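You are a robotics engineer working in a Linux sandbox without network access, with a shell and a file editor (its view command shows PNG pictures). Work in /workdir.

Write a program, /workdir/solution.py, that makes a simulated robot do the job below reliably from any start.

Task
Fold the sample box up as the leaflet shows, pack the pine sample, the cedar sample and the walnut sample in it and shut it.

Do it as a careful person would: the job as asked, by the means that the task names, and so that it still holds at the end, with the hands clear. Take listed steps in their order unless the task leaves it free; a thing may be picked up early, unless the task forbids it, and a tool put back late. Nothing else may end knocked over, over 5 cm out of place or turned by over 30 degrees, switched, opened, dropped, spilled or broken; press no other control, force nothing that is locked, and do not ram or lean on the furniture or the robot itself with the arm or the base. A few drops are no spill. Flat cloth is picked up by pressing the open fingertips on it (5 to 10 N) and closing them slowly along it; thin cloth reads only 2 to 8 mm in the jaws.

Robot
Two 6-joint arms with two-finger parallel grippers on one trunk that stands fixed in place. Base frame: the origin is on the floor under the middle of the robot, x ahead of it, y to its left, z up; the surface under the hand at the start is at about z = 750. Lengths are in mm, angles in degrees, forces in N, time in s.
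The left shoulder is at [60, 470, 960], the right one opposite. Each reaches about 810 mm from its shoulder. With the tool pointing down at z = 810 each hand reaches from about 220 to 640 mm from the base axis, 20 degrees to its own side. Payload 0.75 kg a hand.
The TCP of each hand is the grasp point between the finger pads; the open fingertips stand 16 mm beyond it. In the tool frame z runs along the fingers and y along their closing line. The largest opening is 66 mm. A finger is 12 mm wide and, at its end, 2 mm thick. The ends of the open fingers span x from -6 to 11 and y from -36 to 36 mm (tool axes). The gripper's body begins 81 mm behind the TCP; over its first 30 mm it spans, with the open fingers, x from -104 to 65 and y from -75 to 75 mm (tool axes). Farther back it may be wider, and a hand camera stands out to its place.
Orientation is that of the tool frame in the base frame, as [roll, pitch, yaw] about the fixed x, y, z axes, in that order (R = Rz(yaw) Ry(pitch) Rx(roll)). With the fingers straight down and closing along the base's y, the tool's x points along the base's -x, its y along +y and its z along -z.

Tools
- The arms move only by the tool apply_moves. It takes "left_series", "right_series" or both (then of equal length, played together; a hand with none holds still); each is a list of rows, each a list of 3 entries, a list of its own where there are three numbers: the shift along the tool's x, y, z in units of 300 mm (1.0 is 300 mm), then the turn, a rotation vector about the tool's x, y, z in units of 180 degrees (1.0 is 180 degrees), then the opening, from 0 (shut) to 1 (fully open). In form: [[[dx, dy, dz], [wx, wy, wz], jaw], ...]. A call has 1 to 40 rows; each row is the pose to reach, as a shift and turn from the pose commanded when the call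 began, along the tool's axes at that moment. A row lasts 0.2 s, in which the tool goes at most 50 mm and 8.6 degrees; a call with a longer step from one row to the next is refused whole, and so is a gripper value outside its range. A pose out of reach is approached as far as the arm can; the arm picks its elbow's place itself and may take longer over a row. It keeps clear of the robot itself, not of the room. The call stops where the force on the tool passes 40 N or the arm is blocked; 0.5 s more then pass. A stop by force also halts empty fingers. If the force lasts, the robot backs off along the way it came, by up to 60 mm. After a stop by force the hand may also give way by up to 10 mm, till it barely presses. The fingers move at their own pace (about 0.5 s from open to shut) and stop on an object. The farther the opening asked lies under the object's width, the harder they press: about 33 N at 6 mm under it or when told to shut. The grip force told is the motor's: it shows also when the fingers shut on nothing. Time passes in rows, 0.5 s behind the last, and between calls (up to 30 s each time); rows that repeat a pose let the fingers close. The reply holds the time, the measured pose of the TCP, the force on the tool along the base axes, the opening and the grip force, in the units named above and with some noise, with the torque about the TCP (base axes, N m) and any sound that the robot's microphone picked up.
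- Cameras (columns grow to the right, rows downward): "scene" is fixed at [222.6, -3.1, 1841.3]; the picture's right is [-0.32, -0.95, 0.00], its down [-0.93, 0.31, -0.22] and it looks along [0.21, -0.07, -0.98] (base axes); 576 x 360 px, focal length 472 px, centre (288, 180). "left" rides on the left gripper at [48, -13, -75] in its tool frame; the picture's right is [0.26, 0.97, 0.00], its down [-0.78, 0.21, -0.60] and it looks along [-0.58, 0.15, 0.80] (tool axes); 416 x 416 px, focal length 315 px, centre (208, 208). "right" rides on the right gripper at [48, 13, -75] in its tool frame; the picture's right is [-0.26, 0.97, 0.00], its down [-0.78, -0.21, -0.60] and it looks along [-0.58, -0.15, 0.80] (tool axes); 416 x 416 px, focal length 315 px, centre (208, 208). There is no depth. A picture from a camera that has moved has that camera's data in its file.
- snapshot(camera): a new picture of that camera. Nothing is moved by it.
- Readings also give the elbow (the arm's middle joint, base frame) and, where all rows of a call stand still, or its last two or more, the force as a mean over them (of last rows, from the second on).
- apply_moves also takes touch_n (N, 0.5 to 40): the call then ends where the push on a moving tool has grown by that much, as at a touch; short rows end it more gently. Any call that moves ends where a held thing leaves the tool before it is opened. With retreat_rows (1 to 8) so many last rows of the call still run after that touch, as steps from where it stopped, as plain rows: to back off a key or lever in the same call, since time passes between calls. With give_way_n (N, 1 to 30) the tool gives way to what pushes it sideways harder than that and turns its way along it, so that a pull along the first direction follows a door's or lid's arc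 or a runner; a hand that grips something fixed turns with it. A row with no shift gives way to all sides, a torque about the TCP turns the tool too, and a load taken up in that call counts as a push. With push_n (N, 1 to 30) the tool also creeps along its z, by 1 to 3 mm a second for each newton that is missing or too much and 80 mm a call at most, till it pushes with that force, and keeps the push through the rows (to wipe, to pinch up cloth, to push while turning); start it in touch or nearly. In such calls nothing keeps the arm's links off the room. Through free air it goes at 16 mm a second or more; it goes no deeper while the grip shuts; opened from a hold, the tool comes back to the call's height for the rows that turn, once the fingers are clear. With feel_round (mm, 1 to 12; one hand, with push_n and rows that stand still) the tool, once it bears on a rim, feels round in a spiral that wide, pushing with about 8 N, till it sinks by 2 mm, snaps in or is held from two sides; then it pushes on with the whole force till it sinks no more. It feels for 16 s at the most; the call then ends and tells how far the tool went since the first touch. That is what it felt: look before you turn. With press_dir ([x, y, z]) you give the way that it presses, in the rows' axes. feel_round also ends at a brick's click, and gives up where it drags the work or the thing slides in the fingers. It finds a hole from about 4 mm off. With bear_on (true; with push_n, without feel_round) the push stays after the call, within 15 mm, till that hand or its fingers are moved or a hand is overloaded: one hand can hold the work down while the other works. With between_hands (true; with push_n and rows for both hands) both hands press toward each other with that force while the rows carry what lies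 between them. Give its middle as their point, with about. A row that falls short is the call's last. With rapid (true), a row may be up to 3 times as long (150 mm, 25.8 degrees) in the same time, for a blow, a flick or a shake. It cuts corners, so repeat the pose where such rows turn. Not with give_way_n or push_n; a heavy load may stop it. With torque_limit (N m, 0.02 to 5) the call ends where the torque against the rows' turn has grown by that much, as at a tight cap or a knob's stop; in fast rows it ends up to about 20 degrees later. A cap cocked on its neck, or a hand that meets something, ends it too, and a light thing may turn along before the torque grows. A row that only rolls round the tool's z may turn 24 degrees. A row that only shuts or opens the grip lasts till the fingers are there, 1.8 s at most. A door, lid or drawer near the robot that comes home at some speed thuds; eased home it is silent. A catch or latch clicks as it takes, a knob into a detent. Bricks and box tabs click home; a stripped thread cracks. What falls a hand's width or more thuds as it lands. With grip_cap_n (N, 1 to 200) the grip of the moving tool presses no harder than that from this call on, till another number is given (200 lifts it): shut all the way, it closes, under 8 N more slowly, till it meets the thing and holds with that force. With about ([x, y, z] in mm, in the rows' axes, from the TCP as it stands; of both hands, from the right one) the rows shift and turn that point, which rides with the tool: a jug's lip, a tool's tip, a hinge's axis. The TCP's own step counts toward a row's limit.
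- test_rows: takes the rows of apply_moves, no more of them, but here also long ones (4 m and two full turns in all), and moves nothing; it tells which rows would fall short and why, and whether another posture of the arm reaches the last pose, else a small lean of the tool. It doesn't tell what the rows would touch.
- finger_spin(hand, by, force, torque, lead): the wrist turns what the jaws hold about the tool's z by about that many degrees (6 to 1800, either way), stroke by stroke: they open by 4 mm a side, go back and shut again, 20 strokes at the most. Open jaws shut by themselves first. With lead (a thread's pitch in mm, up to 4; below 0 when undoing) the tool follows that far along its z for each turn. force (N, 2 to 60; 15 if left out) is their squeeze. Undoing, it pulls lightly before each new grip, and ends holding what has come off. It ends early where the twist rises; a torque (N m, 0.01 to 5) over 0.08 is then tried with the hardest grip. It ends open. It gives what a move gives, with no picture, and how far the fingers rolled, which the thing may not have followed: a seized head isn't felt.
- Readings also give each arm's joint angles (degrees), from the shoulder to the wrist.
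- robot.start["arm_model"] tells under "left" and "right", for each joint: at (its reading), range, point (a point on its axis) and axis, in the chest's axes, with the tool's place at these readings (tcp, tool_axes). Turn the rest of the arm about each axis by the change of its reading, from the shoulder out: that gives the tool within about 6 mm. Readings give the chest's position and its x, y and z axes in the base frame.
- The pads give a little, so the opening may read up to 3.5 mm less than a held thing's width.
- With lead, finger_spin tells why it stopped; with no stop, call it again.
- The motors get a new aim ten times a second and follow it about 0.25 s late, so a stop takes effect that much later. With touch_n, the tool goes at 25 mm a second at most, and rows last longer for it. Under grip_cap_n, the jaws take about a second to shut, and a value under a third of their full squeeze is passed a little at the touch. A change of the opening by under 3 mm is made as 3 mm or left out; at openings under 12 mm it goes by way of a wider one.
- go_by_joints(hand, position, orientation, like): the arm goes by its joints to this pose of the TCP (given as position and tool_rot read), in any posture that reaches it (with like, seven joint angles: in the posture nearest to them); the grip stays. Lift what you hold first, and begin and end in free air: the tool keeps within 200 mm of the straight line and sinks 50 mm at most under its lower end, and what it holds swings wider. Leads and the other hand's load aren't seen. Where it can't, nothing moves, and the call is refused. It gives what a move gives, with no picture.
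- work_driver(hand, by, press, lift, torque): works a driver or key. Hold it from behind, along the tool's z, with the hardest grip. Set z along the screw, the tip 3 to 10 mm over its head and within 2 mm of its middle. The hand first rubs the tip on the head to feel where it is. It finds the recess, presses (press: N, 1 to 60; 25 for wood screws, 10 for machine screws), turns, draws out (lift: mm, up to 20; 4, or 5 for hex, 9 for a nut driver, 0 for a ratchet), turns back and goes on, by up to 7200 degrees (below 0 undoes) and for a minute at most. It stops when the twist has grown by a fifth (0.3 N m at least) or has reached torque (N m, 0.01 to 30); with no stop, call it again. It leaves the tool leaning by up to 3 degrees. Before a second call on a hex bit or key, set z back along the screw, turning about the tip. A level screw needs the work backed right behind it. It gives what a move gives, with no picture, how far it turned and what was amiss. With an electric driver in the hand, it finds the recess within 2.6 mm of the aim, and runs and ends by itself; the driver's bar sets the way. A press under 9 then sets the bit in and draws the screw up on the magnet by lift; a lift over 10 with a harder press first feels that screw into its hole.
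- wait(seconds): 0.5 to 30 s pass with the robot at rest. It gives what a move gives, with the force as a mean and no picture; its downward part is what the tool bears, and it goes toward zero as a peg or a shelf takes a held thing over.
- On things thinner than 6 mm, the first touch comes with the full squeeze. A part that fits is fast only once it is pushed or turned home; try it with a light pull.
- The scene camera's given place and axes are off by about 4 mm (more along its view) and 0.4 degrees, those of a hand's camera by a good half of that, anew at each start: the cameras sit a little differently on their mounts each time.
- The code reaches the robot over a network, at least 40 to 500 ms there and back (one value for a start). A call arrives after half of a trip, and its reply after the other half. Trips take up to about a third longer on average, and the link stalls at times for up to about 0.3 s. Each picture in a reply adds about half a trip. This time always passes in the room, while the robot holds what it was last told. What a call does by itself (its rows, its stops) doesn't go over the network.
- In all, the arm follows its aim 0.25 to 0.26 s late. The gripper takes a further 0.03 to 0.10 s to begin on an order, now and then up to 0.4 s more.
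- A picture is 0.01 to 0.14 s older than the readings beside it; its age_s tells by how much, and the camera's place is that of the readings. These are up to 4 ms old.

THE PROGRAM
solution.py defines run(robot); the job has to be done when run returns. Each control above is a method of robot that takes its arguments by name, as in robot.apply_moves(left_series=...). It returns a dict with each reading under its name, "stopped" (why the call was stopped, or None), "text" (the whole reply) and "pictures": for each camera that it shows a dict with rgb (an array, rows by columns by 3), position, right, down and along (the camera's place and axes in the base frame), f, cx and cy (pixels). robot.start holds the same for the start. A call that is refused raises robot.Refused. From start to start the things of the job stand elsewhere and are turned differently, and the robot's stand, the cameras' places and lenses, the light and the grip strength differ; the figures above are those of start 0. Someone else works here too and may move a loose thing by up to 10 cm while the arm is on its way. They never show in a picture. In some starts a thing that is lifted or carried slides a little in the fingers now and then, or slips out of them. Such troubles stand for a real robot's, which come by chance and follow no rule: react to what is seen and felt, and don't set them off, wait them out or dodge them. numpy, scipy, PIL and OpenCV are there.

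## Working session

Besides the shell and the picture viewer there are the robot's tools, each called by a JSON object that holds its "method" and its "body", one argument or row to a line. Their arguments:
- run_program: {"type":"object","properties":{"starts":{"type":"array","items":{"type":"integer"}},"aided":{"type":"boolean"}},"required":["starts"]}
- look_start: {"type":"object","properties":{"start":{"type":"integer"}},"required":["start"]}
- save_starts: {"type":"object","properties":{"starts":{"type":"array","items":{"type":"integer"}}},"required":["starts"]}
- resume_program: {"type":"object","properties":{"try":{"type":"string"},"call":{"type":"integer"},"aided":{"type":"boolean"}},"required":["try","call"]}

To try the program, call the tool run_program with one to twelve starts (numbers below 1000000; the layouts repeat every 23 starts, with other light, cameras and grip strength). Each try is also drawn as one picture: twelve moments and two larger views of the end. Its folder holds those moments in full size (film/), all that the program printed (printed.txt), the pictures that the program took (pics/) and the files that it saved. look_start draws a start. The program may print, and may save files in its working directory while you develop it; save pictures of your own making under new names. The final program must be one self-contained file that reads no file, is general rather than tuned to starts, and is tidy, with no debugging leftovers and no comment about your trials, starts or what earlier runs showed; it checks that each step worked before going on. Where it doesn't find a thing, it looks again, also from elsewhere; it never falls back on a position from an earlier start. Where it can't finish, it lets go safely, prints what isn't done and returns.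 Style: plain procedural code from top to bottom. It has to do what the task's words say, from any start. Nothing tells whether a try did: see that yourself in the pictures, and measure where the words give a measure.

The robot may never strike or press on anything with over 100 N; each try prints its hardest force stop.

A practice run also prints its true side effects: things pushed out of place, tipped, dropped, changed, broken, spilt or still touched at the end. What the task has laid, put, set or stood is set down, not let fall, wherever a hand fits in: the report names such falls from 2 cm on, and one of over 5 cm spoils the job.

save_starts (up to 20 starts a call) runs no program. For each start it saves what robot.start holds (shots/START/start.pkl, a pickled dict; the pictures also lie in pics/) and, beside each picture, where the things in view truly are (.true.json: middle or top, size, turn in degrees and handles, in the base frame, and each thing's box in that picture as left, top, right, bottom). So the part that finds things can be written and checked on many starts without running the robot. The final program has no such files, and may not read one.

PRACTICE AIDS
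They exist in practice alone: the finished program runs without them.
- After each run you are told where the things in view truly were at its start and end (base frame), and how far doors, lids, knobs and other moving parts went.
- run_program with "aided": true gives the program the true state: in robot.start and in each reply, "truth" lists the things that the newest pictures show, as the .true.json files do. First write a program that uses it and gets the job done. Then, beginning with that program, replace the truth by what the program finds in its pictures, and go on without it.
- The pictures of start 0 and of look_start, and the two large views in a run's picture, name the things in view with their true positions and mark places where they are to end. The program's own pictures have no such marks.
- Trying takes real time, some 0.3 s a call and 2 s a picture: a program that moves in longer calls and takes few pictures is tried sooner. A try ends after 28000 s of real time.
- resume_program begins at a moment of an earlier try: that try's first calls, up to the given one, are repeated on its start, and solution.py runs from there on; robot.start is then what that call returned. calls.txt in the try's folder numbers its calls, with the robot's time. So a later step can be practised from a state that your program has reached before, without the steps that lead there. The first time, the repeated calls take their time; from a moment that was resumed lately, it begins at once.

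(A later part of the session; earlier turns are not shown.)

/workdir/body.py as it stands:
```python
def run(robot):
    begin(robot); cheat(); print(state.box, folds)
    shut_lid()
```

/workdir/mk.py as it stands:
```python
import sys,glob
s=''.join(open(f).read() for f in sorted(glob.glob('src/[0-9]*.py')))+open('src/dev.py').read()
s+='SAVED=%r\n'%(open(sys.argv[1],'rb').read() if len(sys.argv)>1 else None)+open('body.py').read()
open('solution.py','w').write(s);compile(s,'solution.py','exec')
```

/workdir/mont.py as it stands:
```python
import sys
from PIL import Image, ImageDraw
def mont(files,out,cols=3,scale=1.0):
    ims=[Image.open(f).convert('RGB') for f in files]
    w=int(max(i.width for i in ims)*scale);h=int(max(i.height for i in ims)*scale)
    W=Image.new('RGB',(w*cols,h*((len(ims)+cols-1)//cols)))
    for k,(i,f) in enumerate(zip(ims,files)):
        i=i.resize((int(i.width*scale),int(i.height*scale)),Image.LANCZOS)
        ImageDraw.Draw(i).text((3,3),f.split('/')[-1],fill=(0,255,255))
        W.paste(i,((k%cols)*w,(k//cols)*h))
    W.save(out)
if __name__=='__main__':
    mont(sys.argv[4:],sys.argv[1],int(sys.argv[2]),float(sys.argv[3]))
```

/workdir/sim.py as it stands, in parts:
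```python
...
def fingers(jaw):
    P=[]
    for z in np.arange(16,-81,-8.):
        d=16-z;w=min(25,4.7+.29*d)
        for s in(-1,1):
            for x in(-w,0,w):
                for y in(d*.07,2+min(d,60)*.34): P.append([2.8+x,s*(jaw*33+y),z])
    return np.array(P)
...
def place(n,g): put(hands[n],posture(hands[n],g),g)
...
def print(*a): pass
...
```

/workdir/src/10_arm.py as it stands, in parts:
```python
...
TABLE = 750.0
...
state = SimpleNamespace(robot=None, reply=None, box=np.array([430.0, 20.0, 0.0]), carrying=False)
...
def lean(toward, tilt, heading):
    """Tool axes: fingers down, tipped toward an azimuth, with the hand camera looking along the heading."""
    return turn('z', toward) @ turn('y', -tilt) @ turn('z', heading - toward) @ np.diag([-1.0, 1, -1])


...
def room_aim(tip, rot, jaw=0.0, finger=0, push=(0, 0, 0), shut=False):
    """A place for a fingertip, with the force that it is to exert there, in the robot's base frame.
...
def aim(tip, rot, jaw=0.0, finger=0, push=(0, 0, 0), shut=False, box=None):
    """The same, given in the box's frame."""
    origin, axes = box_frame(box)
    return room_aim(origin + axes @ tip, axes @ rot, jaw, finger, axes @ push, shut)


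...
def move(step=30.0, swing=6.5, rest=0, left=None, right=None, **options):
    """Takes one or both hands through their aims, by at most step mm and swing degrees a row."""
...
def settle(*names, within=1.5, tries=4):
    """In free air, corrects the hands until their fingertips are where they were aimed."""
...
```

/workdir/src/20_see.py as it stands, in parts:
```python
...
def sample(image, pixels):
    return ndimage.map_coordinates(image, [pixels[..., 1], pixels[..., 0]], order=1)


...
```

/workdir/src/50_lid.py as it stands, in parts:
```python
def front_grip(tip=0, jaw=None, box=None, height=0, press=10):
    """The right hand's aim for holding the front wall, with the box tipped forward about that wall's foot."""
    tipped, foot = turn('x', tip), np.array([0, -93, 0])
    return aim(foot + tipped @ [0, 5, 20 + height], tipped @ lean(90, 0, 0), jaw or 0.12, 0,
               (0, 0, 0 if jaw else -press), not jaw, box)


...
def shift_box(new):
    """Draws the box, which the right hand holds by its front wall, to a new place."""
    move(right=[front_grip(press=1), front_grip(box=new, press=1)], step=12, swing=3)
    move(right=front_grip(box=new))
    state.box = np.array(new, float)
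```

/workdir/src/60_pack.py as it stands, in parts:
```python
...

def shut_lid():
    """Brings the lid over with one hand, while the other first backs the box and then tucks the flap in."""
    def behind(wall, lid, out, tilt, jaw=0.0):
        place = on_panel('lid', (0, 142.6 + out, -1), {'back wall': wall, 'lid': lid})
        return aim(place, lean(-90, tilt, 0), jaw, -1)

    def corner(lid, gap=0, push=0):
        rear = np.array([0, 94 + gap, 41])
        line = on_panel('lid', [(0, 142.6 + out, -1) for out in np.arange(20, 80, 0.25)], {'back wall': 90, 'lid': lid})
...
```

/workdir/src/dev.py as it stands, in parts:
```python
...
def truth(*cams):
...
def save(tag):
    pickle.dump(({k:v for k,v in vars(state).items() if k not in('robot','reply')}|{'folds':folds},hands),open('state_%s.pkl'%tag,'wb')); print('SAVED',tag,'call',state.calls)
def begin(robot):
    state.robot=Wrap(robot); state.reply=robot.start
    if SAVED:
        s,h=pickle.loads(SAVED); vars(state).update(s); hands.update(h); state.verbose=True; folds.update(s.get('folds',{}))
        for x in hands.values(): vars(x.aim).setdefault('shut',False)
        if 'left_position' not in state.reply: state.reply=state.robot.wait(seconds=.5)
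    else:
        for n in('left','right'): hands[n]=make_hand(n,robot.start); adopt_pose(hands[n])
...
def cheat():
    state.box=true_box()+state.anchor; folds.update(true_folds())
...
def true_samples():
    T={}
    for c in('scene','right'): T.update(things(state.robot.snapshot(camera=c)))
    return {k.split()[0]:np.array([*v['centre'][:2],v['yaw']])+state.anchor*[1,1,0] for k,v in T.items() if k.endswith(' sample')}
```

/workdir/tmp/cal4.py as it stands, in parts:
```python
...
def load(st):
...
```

{"method": "resume_program", "body": {
  "try": "057_start0",
  "call": 372,
  "aided": true
}}

```text
start 0: the program ran to its end; ended at 605 s after 33 calls; force stops 0; side effects: sample box lid is still touched; walnut sample was dropped, not set down; walnut sample was let fall 8 cm into its place; picture: runs/059_start0/film.png
truly, at the start (base frame, mm): sample box middle [456.0, 33.0, 751.0], turned -10.0 degrees; pine sample middle [325.0, -287.0, 763.0], turned -91.0 degrees; sample box inside top [456.0, 35.0, 753.0], turned -10.0 degrees; cedar sample middle [509.0, -255.0, 763.0], turned -90.0 degrees; walnut sample middle [571.0, -342.0, 763.0], turned -80.0 degrees; sample box left side middle [346.0, 53.0, 751.0], turned to 0.0 degrees (shut 90.0, open 0.0); sample box left back ear middle [367.0, 168.0, 751.0], turned to 0.0 degrees (shut 90.0, open 0.0); sample box left front ear middle [325.0, -62.0, 751.0], turned to -0.0 degrees (shut 90.0, open 0.0); sample box inner wall middle [425.0, -139.0, 751.0], turned to 0.0 degrees (shut 90.0, open 0.0); sample box wall top middle [430.0, -111.0, 751.0], turned to -0.0 degrees (shut 90.0, open 0.0); sample box back wall middle [477.0, 149.0, 751.0], turned to -0.0 degrees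 (shut 90.0, open 0.0); sample box front wall middle [435.0, -82.0, 751.0], turned to -0.0 degrees (shut 90.0, open 0.0); sample box right front ear middle [545.0, -103.0, 751.0], turned to -0.0 degrees (shut 90.0, open 0.0); sample box right side middle [566.0, 13.0, 751.0], turned to 0.0 degrees (shut 90.0, open 0.0); sample box left lid wing middle [398.0, 280.0, 751.0], turned to 0.0 degrees (shut 90.0, open 0.0); sample box right back ear middle [587.0, 128.0, 751.0], turned to 0.0 degrees (shut 90.0, open 0.0)
truly, at the end (base frame, mm): sample box middle [401.0, 48.0, 751.0], turned -3.0 degrees; pine sample middle [445.0, 49.0, 766.0], turned -97.0 degrees; cedar sample middle [336.0, 55.0, 766.0], turned -93.0 degrees; walnut sample middle [405.0, 41.0, 772.0], turned -104.0 degrees; sample box lid middle [404.0, 105.0, 870.0], turned to 54.5 degrees (shut 90.0, open 0.0); sample box lid flap middle [400.0, 34.0, 936.0], turned to 65.1 degrees (shut 90.0, open 0.0); sample box right lid wing middle [485.0, 83.0, 861.0], turned to 89.4 degrees (shut 90.0, open 0.0); sample box wall top middle [396.0, -40.0, 803.0], turned to 87.7 degrees (shut 90.0, open 0.0); sample box left lid wing middle [320.0, 92.0, 861.0], turned to 85.5 degrees (shut 90.0, open 0.0); sample box inner wall middle [397.0, -36.0, 778.0], turned to 91.5 degrees (shut 90.0, open 0.0); sample box back wall middle [406.0, 148.0, 776.0], turned to 71.5 degrees (shut 90.0, open 0.0); sample box right back ear middle [464.0, 134.0, 777.0], turned to 88.2 degrees (shut 90.0, open 0.0); sample box left back ear middle [347.0, 140.0, 777.0], turned to 88.9 degrees (shut 90.0, open 0.0); sample box right side middle [488.0, 44.0, 777.0], turned to 89.1 degrees (shut 90.0, open 0.0); sample box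 left side middle [314.0, 53.0, 777.0], turned to 89.1 degrees (shut 90.0, open 0.0); leaflet middle [758.0, -10.0, 883.0], turned -83.0 degrees
truly, parts that move: sample box left side turns from 90 (shut) to 0 (open) degrees: 0 at the start, 0 to 89.1 on the way, 89.1 at the end; sample box left back ear turns from 90 (shut) to 0 (open) degrees: 0 at the start, 0 to 90.9 on the way, 88.9 at the end; sample box left front ear turns from 90 (shut) to 0 (open) degrees: -0 at the start, -0 to -0 on the way, -0 at the end; sample box inner wall turns from 90 (shut) to 0 (open) degrees: 0 at the start, 0 to 91.5 on the way, 91.5 at the end; sample box wall top turns from 90 (shut) to 0 (open) degrees: -0 at the start, -0 to 88 on the way, 87.7 at the end; sample box back wall turns from 90 (shut) to 0 (open) degrees: -0 at the start, -0 to 76.1 on the way, 71.5 at the end; sample box front wall turns from 90 (shut) to 0 (open) degrees: -0 at the start, -0 to 90.5 on the way, 89.4 at the end; sample box right front ear turns from 90 (shut) to 0 (open) degrees: -0 at the start, -0 to -0 on the way, -0 at the end
[393.6  44.6  -1.1] {'far side': 89.0, 'near side': 89.0, 'far front ear': 89.5, 'near front ear': 89.6, 'far back ear': 87.3, 'near back ear': 90.4, 'front wall': 89.4, 'wall top': 88.0, 'inner wall': 91.2, 'back wall': 7.0, 'lid': 14.1, 'flap': 58.4, 'far wing': 89.5, 'near wing': 85.4}
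#375 r 525 tip [  0.9 -95.9  24.6] e [ 0.9 -1.9 -1.4] r0.4 F [-5 -6  5] w51.7/0
#376 l 528 tip [ -1.1 357.5  41.6] e [-1.1 -0.1 -0.9] r0.4 F [-5 -2  4] w0.0/23
#377 l 532 tip [ -0.5  55.5 203. ] e [-0.5 -0.2 -2.4] r0.4 F [-7  5  1] w0.0/23
  T 394 42 751 -3.0 0 bw=76 l=32
#379 l 535 tip [-1.3 63.6 94. ] e [-1.3  1.2  0. ] r0.1 F [ 1 -1  5] w65.9/0
  T 393 42 751 -3.0 0 bw=91 l=36 rbe=90
#381 l 537 tip [ 4.1 43.2 80.3] e [4.1 3.7 1.8] r0.6 F [ 0  4 -3] w65.9/0
  T 395 42 751 -3.0 0 l=62
SAVED half call 382
#383 r 540 tip [ -0.3 -98.6 115.2] e [-0.3 -0.9 -2. ] r0.3 F [-6 -7  1] w51.7/0
  T 395 40 751 -3.0 0 
#385 r 542 tip [  4.6 -74.5  95.8] e [ 4.6 -4.9 -1.3] r0.9 F [ -7 -10   3] w51.7/0
  T 395 40 751 -2.0 0 lf=104
#387 l 544 tip [ 3.5 37.3 72.2] e [3.5 2.4 1.8] r0.4 F [-6  7  4] w65.9/0
#387 r 544 tip [  2.3 -77.9  69.6] e [ 2.3 -4.2 -2.3] r0.5 F [ 1 -1  3] w51.7/0
  T 395 40 751 -2.0 0 bw=88 l=73
#389 l 545 tip [ 5.7 34.  71.7] e [5.7 1.6 7.2] r0.9 F [-8 10  8] w65.9/0
#389 r 545 tip [  1.1 -82.1  63.7] e [ 1.1 -3.3 -1.5] r0.6 F [3 2 1] w51.7/0
  T 397 38 751 -3.0 0 bw=90
#391 r 547 tip [  -1.5 -112.    87.1] e [-1.5 -2.  -2.9] r0.6 F [ 0  2 -6] w51.7/0
  T 397 38 751 -3.0 0 l=71 lf=60
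#393 l 550 tip [ 7.9 31.4 71.5] e [ 7.9  1.3 14.2] r1.6 F [-10  14  17] w65.4/0
#393 r 550 tip [  2.3 -76.8  54.1] e [ 2.3 -6.8 -3.9] r0.8 F [-3 -7 16] w51.8/0
  T 399 36 751 -3.0 0 lf=110
  T 400 36 751 -3.0 0 
SAVED shut call 396
#397 l 560 tip [ 8.3 31.6 72.1] e [ 8.3 -5.  12.1] r2.2 F [ 7 -6  9] w65.9/0
#398 l 561 tip [  8.8  63.9 152.5] e [0.8 1.  0.7] r0.2 F [ 0  0 -4] w65.9/0
  T 400 36 751 -3.0 0 bw=86 l=76 lbe=89 lf=102
#400 r 563 tip [  2.2 -76.8 143.2] e [-0.3 -0.3 -0.8] r0.1 F [ 0 -1 -6] w51.7/0
  T 401 49 751 -3.0 0 bw=72 l=54 lf=65 rbe=88
  T 401 49 751 -3.0 0 
  T 401 49 751 -3.0 0
```

```bash
cd /workdir; python3 - <<'E'
import json,glob
for s in (0,3,7,12,20):
    T=json.load(open(glob.glob('shots/%d/pics/*scene.true.json'%s)[0])); T=T['things'] if isinstance(T,dict) else T
    print(s,[(t['name'],t.get('size'),t['centre'],t.get('yaw')) for t in T if t['name'].endswith(' sample')])
print(T)
E
tail -3 runs/057_start0/calls.txt; cat runs/057_start0/pics/427_right.json | head -30
```

```text
0 [('pine sample', [100.0, 38.0, 26.0], [325.0, -287.0, 763.0], -91.0), ('cedar sample', [100.0, 38.0, 26.0], [509.0, -255.0, 763.0], -90.0), ('walnut sample', [100.0, 38.0, 26.0], [571.0, -342.0, 763.0], -80.0)]
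3 [('pine sample', [100.0, 38.0, 26.0], [365.0, -332.0, 763.0], -92.0), ('cedar sample', [100.0, 38.0, 26.0], [447.0, -291.0, 763.0], -92.0), ('walnut sample', [100.0, 38.0, 26.0], [576.0, -228.0, 763.0], -76.0)]
7 [('pine sample', [100.0, 38.0, 26.0], [334.0, -297.0, 763.0], -104.0), ('cedar sample', [100.0, 38.0, 26.0], [439.0, -285.0, 763.0], -111.0), ('walnut sample', [100.0, 38.0, 26.0], [590.0, -323.0, 763.0], -52.0)]
12 [('pine sample', [100.0, 38.0, 26.0], [354.0, -311.0, 763.0], -85.0), ('cedar sample', [100.0, 38.0, 26.0], [454.0, -314.0, 763.0], -83.0), ('walnut sample', [100.0, 38.0, 26.0], [572.0, -326.0, 763.0], -118.0)]
20 [('pine sample', [100.0, 38.0, 26.0], [394.0, -252.0, 763.0], -98.0), ('cedar sample', [100.0, 38.0, 26.0], [494.0, -246.0, 763.0], -91.0), ('walnut sample', [100.0, 38.0, 26.0], [588.0, -267.0, 763.0], -116.0)]
[{'name': 'sample box', 'centre': [392.0, 28.0, 751.0], 'size': [173.0, 183.0, 3.0], 'yaw': 5.0, 'tilt': 0, 'foot_top_z': [750.0, 753.0], 'box': [214, 155, 309, 238]}, {'name': 'pine sample', 'centre': [394.0, -252.0, 763.0], 'size': [100.0, 38.0, 26.0], 'yaw': -98.0, 'tilt': 0, 'foot_top_z': [750.0, 776.0], 'box': [311, 254, 348, 302]}, {'name': 'sample box inside', 'top': [391.0, 30.0, 753.0], 'size': [146.0, 146.0], 'yaw': 5.0}, {'name': 'cedar sample', 'centre': [494.0, -246.0, 763.0], 'size': [100.0, 38.0, 26.0], 'yaw': -91.0, 'tilt': 0, 'foot_top_z': [750.0, 776.0], 'box': [341, 230, 376, 273]}, {'name': 'walnut sample', 'centre': [588.0, -267.0, 763.0], 'size': [100.0, 38.0, 26.0], 'yaw': -116.0, 'tilt': 0, 'foot_top_z': [750.0, 776.0]}, {'name': 'sample box back wall', 'centre': [381.0, 145.0, 751.0], 'moves': 'turns', 'axis': [1.0, 0.09, 0.0], 'pivot': [383.0, 120.0, 751.0], 'now': -0.0, 'shut_open': [90.0, 0.0], 'box':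 [203, 144, 265, 188]}, {'name': 'sample box left side', 'centre': [280.0, 18.0, 751.0], 'moves': 'turns', 'axis': [-0.09, 1.0, 0.0], 'pivot': [305.0, 21.0, 751.0], 'now': 0.0, 'shut_open': [90.0, 0.0], 'box': [199, 190, 256, 249]}, {'name': 'sample box left back ear', 'centre': [269.0, 134.0, 751.0], 'handles': [[278.0, 157.0, 751.0]], 'moves': 'turns', 'axis': [1.0, 0.09, 0.0], 'pivot': [271.0, 106.0, 751.0], 'now': 0.0, 'shut_open': [90.0, 0.0], 'box': [190, 176, 213, 200]}, {'name': 'sample box right side', 'centre': [503.0, 39.0, 751.0], 'moves': 'turns', 'axis': [0.09, -1.0, 0.0], 'pivot': [478.0, 36.0, 751.0], 'now': 0.0, 'shut_open': [90.0, 0.0], 'box': [267, 146, 323, 198]}, {'name': 'sample box front wall', 'centre': [402.0, -88.0, 751.0], 'moves': 'turns', 'axis': [-1.0, -0.09, 0.0], 'pivot': [400.0, -63.0, 751.0], 'now': -0.0, 'shut_open': [90.0, 0.0], 'box': [257, 198, 323, 254]}, {'name': 'sample box right back ear', 'centre': [492.0, 155.0, 751.0], 'handles': [[486.0, 176.0, 751.0]], 'moves': 'turns', 'axis': [1.0, 0.09, 0.0], 'pivot': [496.0, 127.0, 751.0], 'now': 0.0, 'shut_open': [90.0, 0.0], 'box': [255, 136, 280, 155]}, {'name': 'sample box left front ear', 'centre': [291.0, -99.0, 751.0], 'handles': [[303.0, -121.0, 751.0]], 'moves': 'turns', 'axis': [-1.0, -0.09, 0.0], 'pivot': [287.0, -70.0, 751.0], 'now': -0.0, 'shut_open': [90.0, 0.0], 'box': [240, 238, 270, 265]}, {'name': 'sample box lid', 'centre': [371.0, 257.0, 751.0], 'moves': 'turns', 'axis': [1.0, 0.09, 0.0], 'pivot': [379.0, 170.0, 751.0], 'now': 0.0, 'shut_open': [90.0, 0.0], 'box': [171, 112, 253, 175]}, {'name': 'sample box wall top', 'centre': [405.0, -117.0, 751.0], 'moves': 'turns', 'axis': [-1.0, -0.09, 0.0], 'pivot': [405.0, -114.0, 751.0], 'now': -0.0, 'shut_open': [90.0, 0.0],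 'box': [271, 213, 323, 254]}, {'name': 'sample box left lid wing', 'centre': [269.0, 251.0, 751.0], 'handles': [[253.0, 261.0, 751.0]], 'moves': 'turns', 'axis': [-0.09, 1.0, 0.0], 'pivot': [289.0, 249.0, 751.0], 'now': 0.0, 'shut_open': [90.0, 0.0], 'box': [163, 138, 203, 176]}, {'name': 'sample box right front ear', 'centre': [514.0, -78.0, 751.0], 'handles': [[512.0, -101.0, 751.0]], 'moves': 'turns', 'axis': [-1.0, -0.09, 0.0], 'pivot': [512.0, -49.0, 751.0], 'now': -0.0, 'shut_open': [90.0, 0.0], 'box': [310, 187, 335, 213]}]
383 541.4 s apply_moves
384 541.5 s snapshot
385 544.0 s apply_moves
{"position": [385.9, -53.7, 912.4], "right": [-0.9413, 0.2793, 0.19], "down": [0.3039, 0.4546, 0.8372], "along": [0.1475, 0.8457, -0.5128], "f": 315.0, "cx": 208.0, "cy": 208.0, "age_s": 0.026}
```

```bash
cd /workdir; python3 - <<'E'
s=open('src/60_pack.py').read()
i=s.index('def shut_lid')
s='''

def inside(x, y, z, jaw=None, push=0):
    """The right hand's aim over the box's floor; without a jaw it holds a sample."""
    return aim((x, y, z), lean(90, 20, 90), jaw or 0.56, push=(0, 0, -push), shut=not jaw)


def pack(place, slot):
    """Takes a sample, given by its middle and direction, across its width and sets it down in the box."""
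    heading = place[2] % 180
    rot = lean(heading, 20, heading)

    def over(z, jaw=None):
        return room_aim([*place[:2], TABLE + z], rot, jaw or 0.56, shut=not jaw)

    move(right=over(95, 0.85))
    move(right=over(36, 0.85), step=20); settle('right')
    move(right=over(14, 0.85), step=10)
    move(right=over(14), rest=2)
    state.carrying = True
    move(right=[over(20), over(52)], step=12)
    move(right=[inside(slot, -170, 80), inside(slot, 4, 80), inside(slot, 4, 50)], step=20); settle('right')
    move(right=[inside(slot, 4, 23), inside(slot, 4, 17, push=3)], step=8, rest=1)
    state.carrying = False
    move(right=inside(slot, 4, 17, 0.7), rest=2)
    move(right=[inside(slot, 4, 32, 0.7), inside(slot * 0.9, 0, 45, 0.85), inside(slot * 0.9, -10, 100, 0.85)], step=15); truth()


def make_room():
    """Spreads the two outer samples with the backs of the fingers."""
    move(right=[inside(0, 4, 70, 0.1), inside(0, 4, 17, 0.1)], step=20)
    move(right=[inside(0, 4, 17, jaw) for jaw in np.linspace(0.2, 0.76, 6)], rest=1)
    move(right=[inside(0, 4, 32, 0.6), inside(0, -10, 100, 0.6)], step=20); truth()


'''+s[i:]
open('src/60_pack.py','w').write(s)
open('body.py','w').write('''def run(robot):
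    begin(robot); cheat(); state.verbose=False
    shift_box((400,40,0)); truth()
    move(right=front_grip(jaw=.4),rest=2); move(right=[front_grip(jaw=.4,height=60),aim((0,-170,110),lean(90,25,60),.85)])
    cheat(); print(state.box); S=true_samples()
    pack(S['pine'],38); pack(S['cedar'],-38); print(true_samples()); make_room(); print(true_samples()); state.verbose=True; pack(S['walnut'],0)
    cheat(); print(true_samples()); save('packed')
    shut_lid()
''')
E
python3 mk.py runs/056_start0/state_flap.pkl
```

```text
(no output)
```

{"method": "resume_program", "body": {
  "try": "056_start0",
  "call": 319,
  "aided": true
}}

```text
start 0: the program ran to its end; ended at 613 s after 98 calls; force stops 0; side effects: none; picture: runs/060_start0/film.png
truly, at the start (base frame, mm): sample box middle [456.0, 33.0, 751.0], turned -10.0 degrees; pine sample middle [325.0, -287.0, 763.0], turned -91.0 degrees; sample box inside top [456.0, 35.0, 753.0], turned -10.0 degrees; cedar sample middle [509.0, -255.0, 763.0], turned -90.0 degrees; walnut sample middle [571.0, -342.0, 763.0], turned -80.0 degrees; sample box left side middle [346.0, 53.0, 751.0], turned to 0.0 degrees (shut 90.0, open 0.0); sample box left back ear middle [367.0, 168.0, 751.0], turned to 0.0 degrees (shut 90.0, open 0.0); sample box left front ear middle [325.0, -62.0, 751.0], turned to -0.0 degrees (shut 90.0, open 0.0); sample box inner wall middle [425.0, -139.0, 751.0], turned to 0.0 degrees (shut 90.0, open 0.0); sample box wall top middle [430.0, -111.0, 751.0], turned to -0.0 degrees (shut 90.0, open 0.0); sample box back wall middle [477.0, 149.0, 751.0], turned to -0.0 degrees (shut 90.0, open 0.0); sample box front wall middle [435.0, -82.0, 751.0], turned to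 -0.0 degrees (shut 90.0, open 0.0); sample box right front ear middle [545.0, -103.0, 751.0], turned to -0.0 degrees (shut 90.0, open 0.0); sample box right side middle [566.0, 13.0, 751.0], turned to 0.0 degrees (shut 90.0, open 0.0); sample box left lid wing middle [398.0, 280.0, 751.0], turned to 0.0 degrees (shut 90.0, open 0.0); sample box right back ear middle [587.0, 128.0, 751.0], turned to 0.0 degrees (shut 90.0, open 0.0)
truly, at the end (base frame, mm): sample box wall top middle [394.0, -51.0, 803.0], turned to 89.0 degrees (shut 90.0, open 0.0); sample box lid middle [395.0, 45.0, 803.0], turned to 92.2 degrees (shut 90.0, open 0.0); sample box lid flap middle [394.0, -43.0, 783.0], turned to 86.2 degrees (shut 90.0, open 0.0); sample box back wall middle [397.0, 130.0, 777.0], turned to 87.5 degrees (shut 90.0, open 0.0); sample box inner wall middle [394.0, -48.0, 777.0], turned to 91.5 degrees (shut 90.0, open 0.0); sample box right lid wing middle [478.0, 40.0, 783.0], turned to 88.9 degrees (shut 90.0, open 0.0); sample box left lid wing middle [313.0, 43.0, 783.0], turned to 87.8 degrees (shut 90.0, open 0.0); sample box right side middle [482.0, 36.0, 777.0], turned to 89.2 degrees (shut 90.0, open 0.0); sample box left side middle [309.0, 39.0, 777.0], turned to 89.2 degrees (shut 90.0, open 0.0); leaflet middle [758.0, -10.0, 883.0], turned -83.0 degrees
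truly, parts that move: sample box left side turns from 90 (shut) to 0 (open) degrees: 0 at the start, 0 to 89.2 on the way, 89.2 at the end; sample box left back ear turns from 90 (shut) to 0 (open) degrees: 0 at the start, 0 to 90.4 on the way, 89.4 at the end; sample box left front ear turns from 90 (shut) to 0 (open) degrees: -0 at the start, -0 to -0 on the way, -0 at the end; sample box inner wall turns from 90 (shut) to 0 (open) degrees: 0 at the start, 0 to 91.6 on the way, 91.5 at the end; sample box wall top turns from 90 (shut) to 0 (open) degrees: -0 at the start, -0 to 89.4 on the way, 89 at the end; sample box back wall turns from 90 (shut) to 0 (open) degrees: -0 at the start, -0 to 90.5 on the way, 87.5 at the end; sample box front wall turns from 90 (shut) to 0 (open) degrees: -0 at the start, -0 to 89.9 on the way, 89.4 at the end; sample box right front ear turns from 90 (shut) to 0 (open) degrees: -0 at the start, -0 to -0 on the way, -0 at the end
] w37.0/33
#375 r 518 tip [ 169.4 -377.7   48.9] e [ 0.1  0.9 -3.1] r0.2 F [-1  1 -6] w37.0/33
#376 r 523 tip [-2.6  2.9 48.4] e [-2.6 -1.1 -1.6] r0.3 F [-4 -6  1] w37.0/33
#377 r 524 tip [-1.6  4.  48.6] e [-1.6 -0.  -1.4] r0.4 F [-10 -12   1] w37.0/33
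#378 r 525 tip [-0.7  4.7 49.3] e [-0.7  0.7 -0.7] r0.4 F [ 0  1 -1] w37.0/33
#379 r 527 tip [ 0.   4.  19.4] e [0.  0.  2.4] r0.2 F [ -9 -10  11] w37.0/33
#380 r 528 tip [ 0.4  3.9 13.8] e [ 0.4 -0.1 -3.2] r0.1 F [-5 -6  1] w46.1/0
#381 r 530 tip [ -1.  -10.4  97.1] e [-1.  -0.4 -2.9] r0.3 F [ 7  8 -3] w56.0/0
  T 394 33 751 -2.0 0 
{'pine': array([450.6,  41.6, -86. ]), 'cedar': array([334.6,  45.6, -94. ]), 'walnut': array([393.6,  41.6, -90. ])}
SAVED packed call 386
#387 r 533 tip [  0.1 -95.7  24.2] e [ 0.1 -1.7 -1.8] r0.4 F [-5 -7  5] w53.0/0
#388 l 536 tip [ -0.6 357.6  45.8] e [-0.6  0.9 -0.1] r0.5 F [-5 -2  4] w0.0/25
#389 l 541 tip [ -0.   54.6 203.3] e [-0.   0.5 -1.8] r0.1 F [-7  6  1] w0.0/25
  T 394 36 751 -1.0 0 bw=76 l=32
#391 l 543 tip [-0.4 62.9 95. ] e [-0.4  0.5  1.1] r0.2 F [1 0 6] w65.9/0
  T 394 36 751 -1.0 0 bw=90 l=37 rbe=90
#393 l 546 tip [ 4.5 42.5 81.1] e [4.5 3.  2.7] r0.6 F [-2  4  0] w65.9/0
  T 396 36 751 -1.0 0 l=61
SAVED half call 394
#395 r 548 tip [ -0.5 -98.8 115.3] e [-0.5 -1.1 -1.9] r0.2 F [-7 -6  2] w53.0/0
  T 395 35 751 -1.0 0 
#397 r 550 tip [  4.2 -74.1  95.7] e [ 4.2 -4.6 -1.4] r0.7 F [-8 -9  3] w53.0/0
  T 395 35 751 -1.0 0 lf=104
#399 l 552 tip [ 4.1 37.8 71.2] e [4.1 2.9 0.8] r0.7 F [-6  6  2] w65.9/0
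#399 r 552 tip [  3.1 -78.   70.1] e [ 3.1 -4.3 -1.9] r0.5 F [2 1 4] w53.0/0
  T 395 35 751 -1.0 0 bw=88 l=74
#401 l 553 tip [ 3.1 35.  66.2] e [3.1 2.6 1.7] r0.4 F [-6  7  4] w65.9/0
#401 r 553 tip [  3.1 -82.2  64.4] e [ 3.1 -3.4 -0.7] r0.5 F [3 1 0] w53.0/0
  T 395 35 751 -1.0 0 l=81 lf=92 llw=88
#403 r 555 tip [  -1.6 -111.9   86.3] e [-1.6 -1.9 -3.7] r0.4 F [-1  1 -6] w53.0/0
  T 395 35 751 -1.0 0 
#405 l 558 tip [ 2.1 34.3 55.7] e [ 2.1  4.1 -1.6] r0.6 F [-7  9  2] w65.9/0
#405 r 558 tip [ -0.6 -74.8  55.9] e [-0.6 -4.8 -2.1] r1.1 F [-6 -9 19] w53.0/0
  T 395 37 751 -1.0 0 l=92 lbe=89 lf=86
  T 395 37 751 -1.0 0 
SAVED shut call 408
#409 l 568 tip [-0.6 36.8 58.5] e [-0.6  0.1 -1.4] r0.4 F [ 8 -7 -3] w65.9/0
#410 l 569 tip [ -0.   69.  138.9] e [ 0.6  0.6 -0.3] r0.4 F [ 0 -1 -4] w65.9/0
  T 395 38 751 -1.0 0 
#412 r 571 tip [ -0.5 -74.8 144.6] e [-0.4 -0.6 -1.3] r0.5 F [ 0  0 -6] w53.0/0
  T 395 38 751 -1.0 0 
  T 395 38 751 -1.0 0 
  T 395 38 751 -1.0 0
```

```bash
cd /workdir; head -22 runs/060_start0/printed.txt | cut -c1-220; mkdir -p bak; cp -r src bak/src060
```

```text
  T 396 34 752 -1.0 0 
[396.6  39.6   0.9]
  T 396 34 751 -1.0 0 wt=88
  T 394 33 751 -2.0 0 
{'pine': array([430.6,  40.6, -91. ]), 'cedar': array([354.6,  44.6, -91. ]), 'walnut': array([ 571.6, -336.4,  -80. ])}
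  T 394 33 751 -2.0 0 
{'pine': array([450.6,  41.6, -86. ]), 'cedar': array([340.6,  45.6, -93. ]), 'walnut': array([ 571.6, -336.4,  -80. ])}
#370 r 512 tip [ 169.3 -381.6   96.3] e [ 0.1 -3.   1.3] r0.4 F [-13  -1   0] w56.3/0
#371 r 513 tip [ 169.  -381.2   36.8] e [-0.3 -2.6  0.8] r0.4 F [0 1 4] w56.3/0
#372 r 514 tip [ 169.9 -377.4   35.9] e [ 0.6  1.2 -0.1] r0.3 F [0 0 3] w56.3/0
#373 r 515 tip [ 169.3 -377.4   14.1] e [0.  1.2 0.1] r0.5 F [2 1 4] w56.3/0
#374 r 516 tip [ 170.  -377.2   14.2] e [0.8 1.4 0.2] r0.3 F [-9  0  2] w37.0/33
#375 r 518 tip [ 169.4 -377.7   48.9] e [ 0.1  0.9 -3.1] r0.2 F [-1  1 -6] w37.0/33
#376 r 523 tip [-2.6  2.9 48.4] e [-2.6 -1.1 -1.6] r0.3 F [-4 -6  1] w37.0/33
#377 r 524 tip [-1.6  4.  48.6] e [-1.6 -0.  -1.4] r0.4 F [-10 -12   1] w37.0/33
#378 r 525 tip [-0.7  4.7 49.3] e [-0.7  0.7 -0.7] r0.4 F [ 0  1 -1] w37.0/33
#379 r 527 tip [ 0.   4.  19.4] e [0.  0.  2.4] r0.2 F [ -9 -10  11] w37.0/33
#380 r 528 tip [ 0.4  3.9 13.8] e [ 0.4 -0.1 -3.2] r0.1 F [-5 -6  1] w46.1/0
#381 r 530 tip [ -1.  -10.4  97.1] e [-1.  -0.4 -2.9] r0.3 F [ 7  8 -3] w56.0/0
  T 394 33 751 -2.0 0 
{'pine': array([450.6,  41.6, -86. ]), 'cedar': array([334.6,  45.6, -94. ]), 'walnut': array([393.6,  41.6, -90. ])}
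SAVED packed call 386
```

View /workdir/runs/060_start0/film.png

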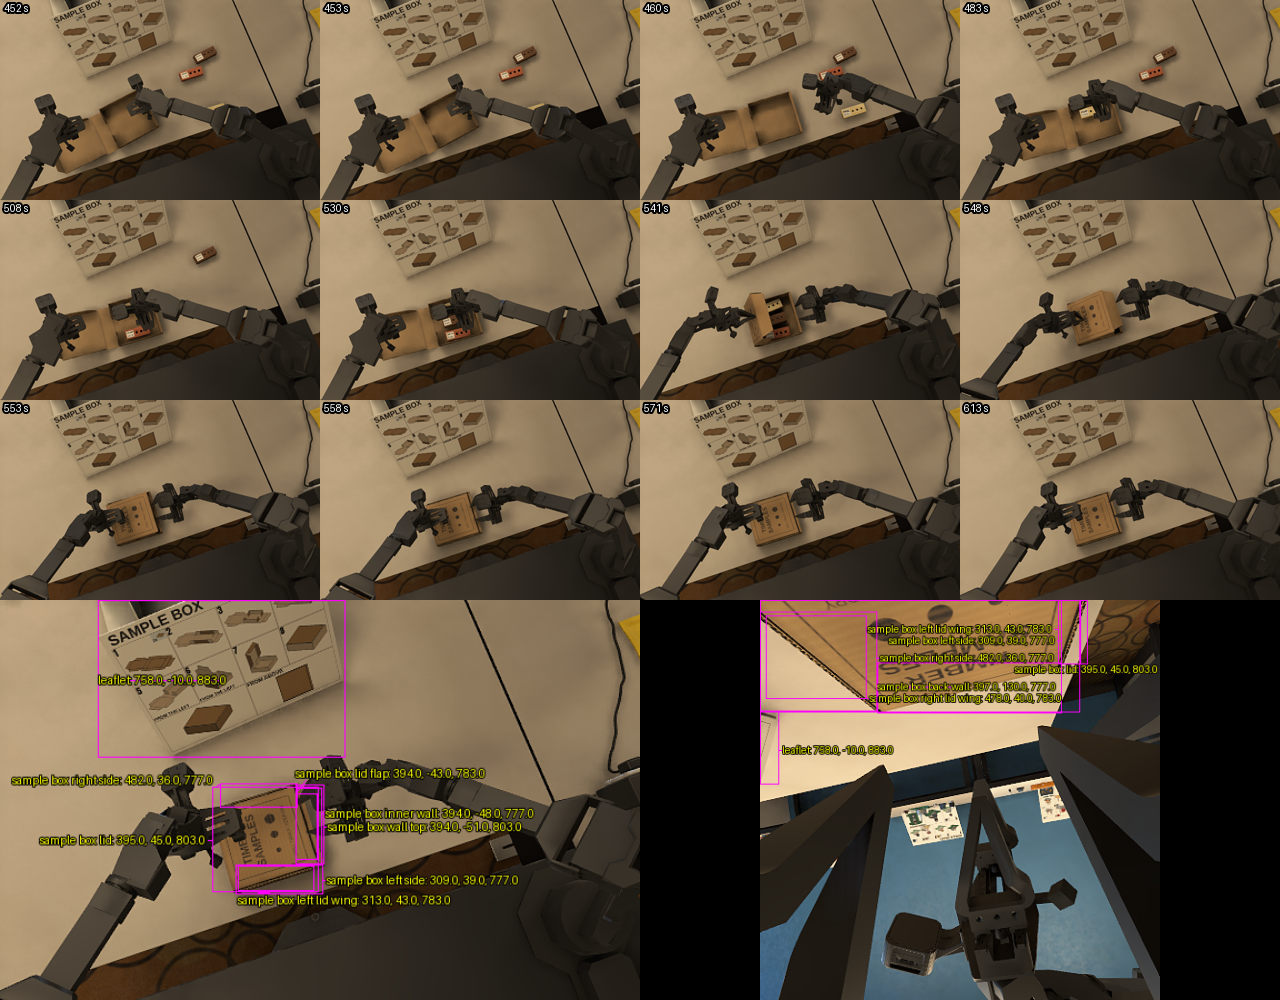

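```bash
cd /workdir; python3 mont.py tmp/m.png 5 0.62 $(for s in $(seq 0 22); do echo shots/$s/pics/*scene.png; done); cat off.py; ls shots/0/pics
```

```text
import glob,pickle
exec(''.join(open(f).read() for f in sorted(glob.glob('/workdir/src/[0-9]*.py'))))
np.set_printoptions(suppress=True,precision=1,linewidth=200)
state.reply=pickle.load(open('/workdir/shots/0/start.pkl','rb'))
for n in('left','right'): hands[n]=make_hand(n,state.reply); adopt_pose(hands[n])
def trace(r): pass
def reach(n,g):
    h=hands[n];tcp=g.tip-g.rot@fingertip(g.jaw,g.finger);d=np.linalg.norm(tcp-200*g.rot[:,2]-[60,470*h.sign,960])
    try: return round(d),np.degrees(posture(h,g)).round().astype(int)
    except Trouble: return round(d),'X'
000_left.json
000_left.png
000_left.true.json
000_right.json
000_right.png
000_right.true.json
000_scene.json
000_scene.png
000_scene.true.json
```

View /workdir/tmp/m.png

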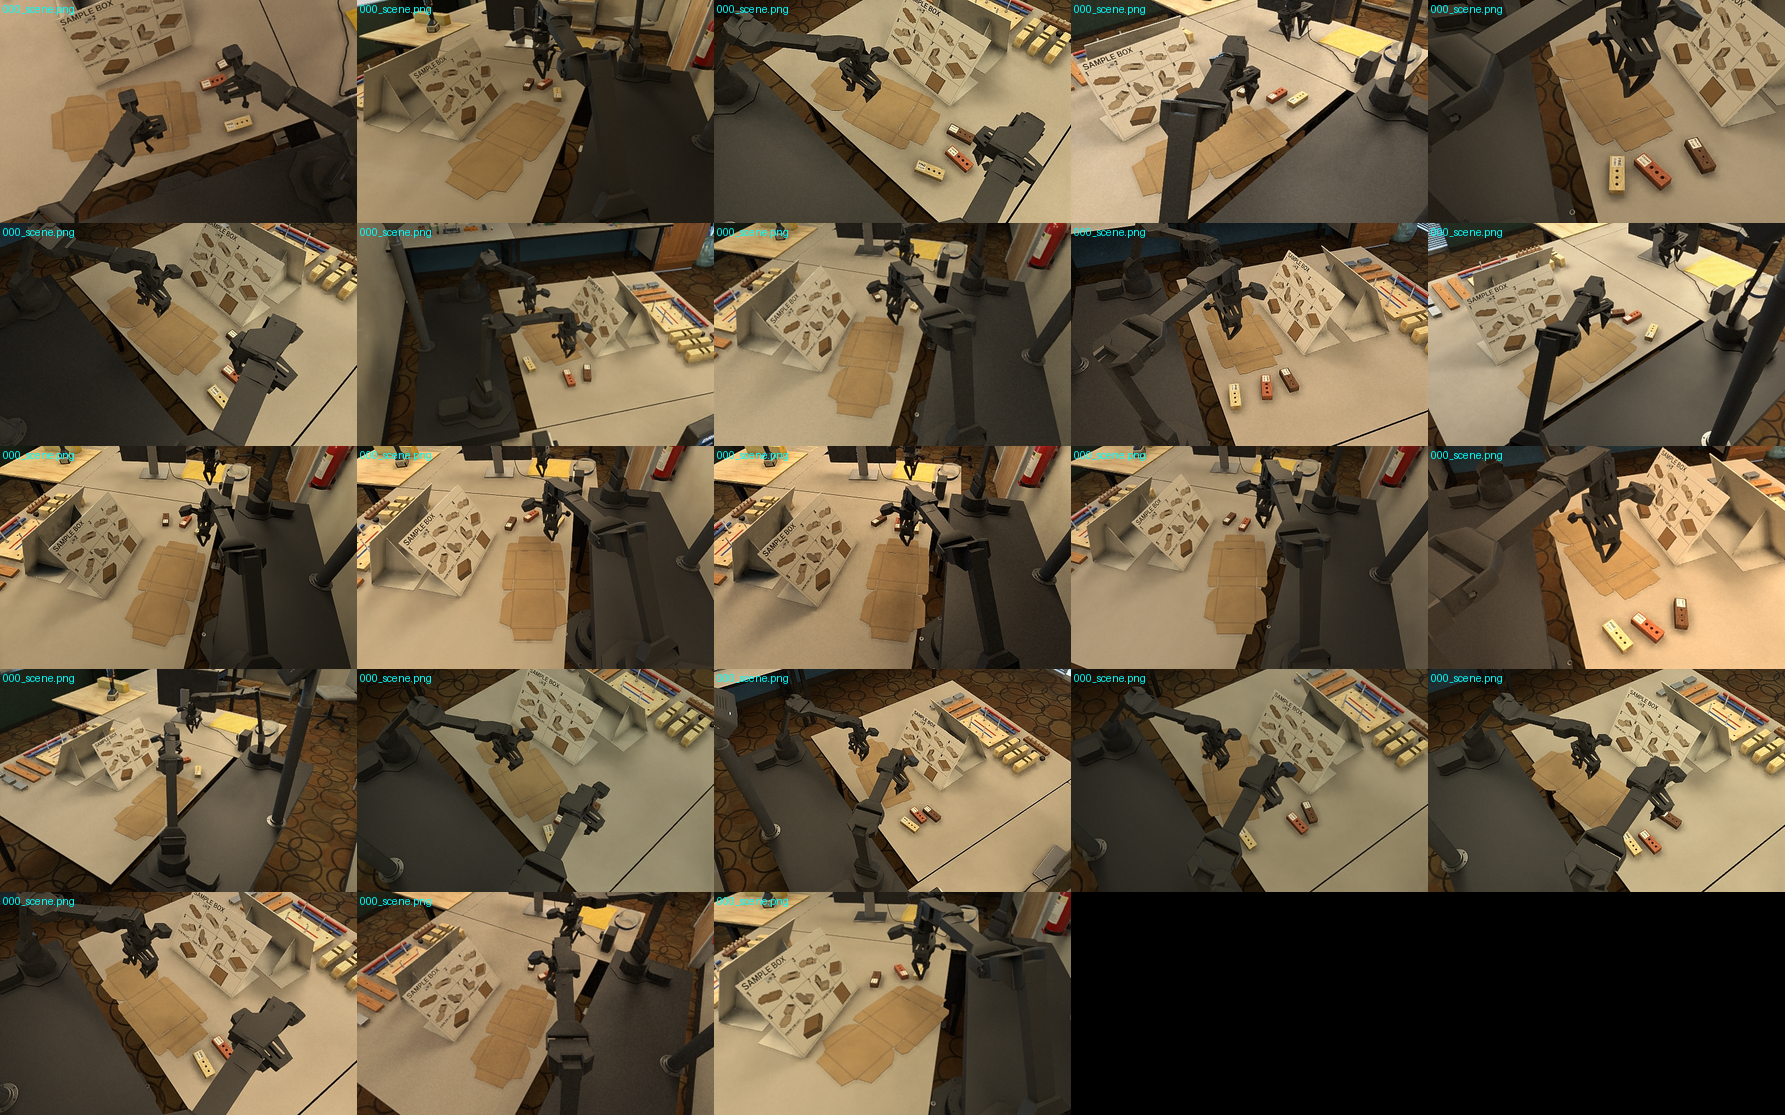

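```bash
cd /workdir; for r in 028 030 032 034 044 045 047 056; do echo "== $r"; sed -n '/^def run(robot)/,$p' runs/${r}_start0/solution.py | cut -c1-260; done; cat tmp/truths.py | head -20; grep -i -n "click\|sound" runs/047_start0/printed.txt | cut -c1-250
```

```text
== 028
def run(robot):
    begin(robot)
    A=np.array([418,90,0.])
    state.verbose=False
    for k in range(3):
        d=A-state.box
        if abs(d[:2]).max()<5 and abs(d[2])<1.5: break
        b=state.box.copy(); slide(b+d/.7); state.box=A.copy(); find_flat()
    anchor(); save('A')
    move(left=aim((0,190,110),lean(-90,30,-90),1))
    for side in (1,-1):
        fold_side(side); cheat()
    save('sides')
    hold_down('right',(0,-30))
    for side in (-1,1): fold_ear(side,1); cheat()
    let_off('right'); move(right=aim((0,-130,110),lean(90,25,90),1))
    hold_down('left',(0,40))
    for side in (-1,1): fold_ear(side,-1); cheat()
    save('ears')
== 030
def run(robot):
    begin(robot)
    state.verbose=False
    move(left=aim((0,190,110),lean(-90,30,-90),1))
    for side in (1,-1):
        fold_side(side); cheat()
    save('sides')
    hold_down('right',(0,-30))
    for side in (-1,1): fold_ear(side,1); cheat()
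    let_off('right'); move(right=aim((0,-130,110),lean(90,25,90),1))
    hold_down('left',(0,40))
    for side in (-1,1): fold_ear(side,-1); cheat()
    save('ears')
== 032
def run(robot):
    begin(robot); state.verbose=False
    hold_down('right',(0,-65))
    for side in (-1,1): fold_ear(side,1); cheat()
    let_off('right'); move(right=aim((0,-130,110),lean(90,25,90),1))
    hold_down('left',(0,68))
    for side in (-1,1): fold_ear(side,-1); cheat()
    save('ears')
== 034
def run(robot):
    begin(robot); state.verbose=False
    for side in (1,-1): right_side(side)
    cheat(); save('upright'); state.verbose=True
    roll_front(); save('rolled')
== 044
def run(robot):
    begin(robot); state.verbose=False
    cheat(); state.box[1]+=1
    bear('left',(0,0,-20))
    raise_front(); cheat(); state.box[1]+=1; roll_front(); cheat(); state.box[1]+=1; lock_front()
== 045
def run(robot):
    begin(robot); state.verbose=False
    cheat(); state.box[1]+=1; roll_front(); cheat(); state.box[1]+=1; lock_front()
== 047
def run(robot):
    begin(robot); front()
    bear('left',(0,0,-32)); pause(1); front(32)
    for z,f in((18,10),(14,16),(10,18)):
        move(right=astride((-84, z), (-92, z), (0, -f)), step=3); front(f)
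    move(right=astride((-80, 14), (-95, 14), (0, 0)), rest=2); front('open')
    pause(2); front()
    let_off('left', 13); pause(2); front()
    save('locked')
== 056
def run(robot):
    begin(robot); cheat(); state.box[1]+=1
    move(left=aim((-72,-30,72),lean(-5,42,-90))); resync('left','right'); truth(); state.verbose=False
    move(right=front_grip(jaw=.3)); settle('right'); move(right=front_grip(),rest=2); truth()
    raise_lid(); shift_box((412,62,10)); save('lid')
    cheat(); print(state.box,folds['back wall'],folds['lid']); where('far wing',(101.7,233,1.5)); fold_wing(1)
    cheat(); fold_wing(-1)
    cheat(); fold_flap()
    save('flap')
import json,glob,numpy as np,pickle
allp={}
for s in range(23):
    T={}
    for f in glob.glob(f'shots/{s}/pics/*.true.json'):
        for t in json.load(open(f))['things']: T[t['name']]=t
    b=T['sample box']
    st=pickle.load(open(f'shots/{s}/start.pkl','rb'))
    sc=st['pictures']['scene']
    print(s,'box',b['centre'],b['size'],b['yaw'],'|',*[ (n[0],T[n+' sample']['centre'][:2],T[n+' sample']['yaw']) for n in ('pine','cedar','walnut') if n+' sample' in T],'| chest',st['chest position'], 'cam',sc['position'].round(),sc['f'])
    ax=None
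    for n in ('sample box back wall',):
        ax=np.array(T[n]['axis'])
    y=np.radians(b['yaw']); 
    R=np.array([[np.cos(y),-np.sin(y),0],[np.sin(y),np.cos(y),0],[0,0,1]])
    c=np.array(b['centre'])
    for n,t in T.items():
        if 'pivot' in t:
            allp.setdefault(n,[]).append(np.r_[R.T@(np.array(t['centre'])-c),R.T@(np.array(t['pivot'])-c),R.T@np.array(t['axis']),R.T@(np.array(t.get('handles',[c])[0])-c), t['shut_open']])
        elif not n.endswith('sample') and n!='sample box': allp.setdefault(n,[]).append(np.r_[R.T@(np.array(t.get('centre',t.get('top')))-c),t['size']])
4:#217 r 318 tip [  0.9 -81.8  21.4] e [0.9 2.2 3.4] r0.6 F [ 0 -1  3] w8.8/13 heard: click, click
```

```bash
cd /workdir; cat runs/056_start0/printed.txt | cut -c1-150; cat runs/047_start0/printed.txt | cut -c1-150
```

```text
#232 l 331 tip [-70.9 -34.2  81.9] e [ 1.1 -4.2  9.9] r1.4 F [ 3 -9 -4] w0.0/26
#233 l 332 tip [-70.7 -34.4  83.9] e [ 0.2 -0.2  0.9] r0.4 F [ 0  2 -5] w0.0/26
#234 r 333 tip [  8.4 -86.9  23.5] e [1.8 0.8 2.8] r0.6 F [11 12 -4] w16.2/0
  T 412 89 751 0.0 0 iw=89 rs=89 wt=90
  T 412 91 751 0.0 0 iw=91
  T 411 89 763 0.0 7 bw=5
  T 411 88 763 0.0 7 bw=9 l=2
  T 412 88 752 0.0 0 bw=14 l=13 lf=2
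  T 412 88 752 0.0 0 bw=-90 l=38
  T 412 89 751 0.0 0 bw=41 l=17
SAVED lid call 253
[400.6  70.6  10.9] 40.9 17.3
  model-truth far wing [-4.2  2.6  0.8]
  T 400 63 751 10.0 0 
  T 400 63 752 10.0 0 
  T 401 63 752 9.0 0 rlw=58
  T 401 63 752 10.0 0 rlw=119
  T 400 63 752 10.0 1 bw=39 lf=-21 rlw=143
  T 400 62 752 10.0 1 l=15 lf=-37 rlw=151
  T 400 62 753 10.0 1 
  T 405 56 751 11.0 0 lf=1 rlw=90
  T 405 56 751 11.0 0 
  T 406 56 751 10.0 0 
  T 406 56 753 10.0 1 
  T 406 56 752 10.0 0 bw=36 llw=56
  T 405 56 752 11.0 0 bw=34 llw=115
  T 404 56 752 11.0 0 lf=-20 llw=139
  T 403 56 751 12.0 0 bw=32 l=13 lf=-28 llw=144
  T 403 56 751 12.0 0 
  T 403 57 751 11.0 0 bw=34 lf=1 llw=86
  T 403 57 751 10.0 0 
  T 403 57 751 10.0 0 
  T 403 57 751 10.0 0 
  T 403 58 751 10.0 0 bw=1 l=15 lf=105
  T 404 57 751 10.0 0 bw=8 lf=58
  T 404 57 751 10.0 0 
SAVED flap call 319
    90.4 68.9 111.1 sides 88.3 88.3 tab [-85.    3.5]
#214 l 316 tip [-71.7 -81.4  54.6] e [-1.2  0.6 -0.8] r3.6 F [ 5 -5 23] w0.0/26
   32 90.5 77.4 102.9 sides 88.7 88.7 tab [-85.    2.5]
#217 r 318 tip [  0.9 -81.8  21.4] e [0.9 2.2 3.4] r0.6 F [ 0 -1  3] w8.8/13 heard: click, click
   10 90.5 79.5 100.9 sides 88.8 88.8 tab [-85.1   2.3]
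#219 r 319 tip [  0.8 -81.7  19.2] e [0.8 2.3 5.2] r0.8 F [-8 -8 14] w8.8/13
   16 90.5 80.8 99.6 sides 88.8 88.8 tab [-85.    2.1]
#221 r 320 tip [  1.1 -81.7  17.7] e [1.1 2.3 7.7] r0.9 F [ 1  1 16] w9.0/13
   18 90.5 83.0 97.5 sides 88.9 88.9 tab [-85.1   1.9]
#223 r 322 tip [  1.3 -77.1  15.8] e [1.3 2.9 1.8] r0.6 F [ 1  2 -6] w16.2/0
   open 90.5 87.8 91.4 sides 89.1 89.1 tab [-83.9   1.3]
    90.5 89.7 89.5 sides 89.2 89.2 tab [-83.9   1.1]
#227 l 327 tip [-69.5 -82.8  75.1] e [ 2.8 -3.3  9.6] r1.1 F [-2  0 -7] w0.0/26
    89.4 89.8 89.4 sides 89.3 89.3 tab [-83.9   1.2]
SAVED locked call 229
```

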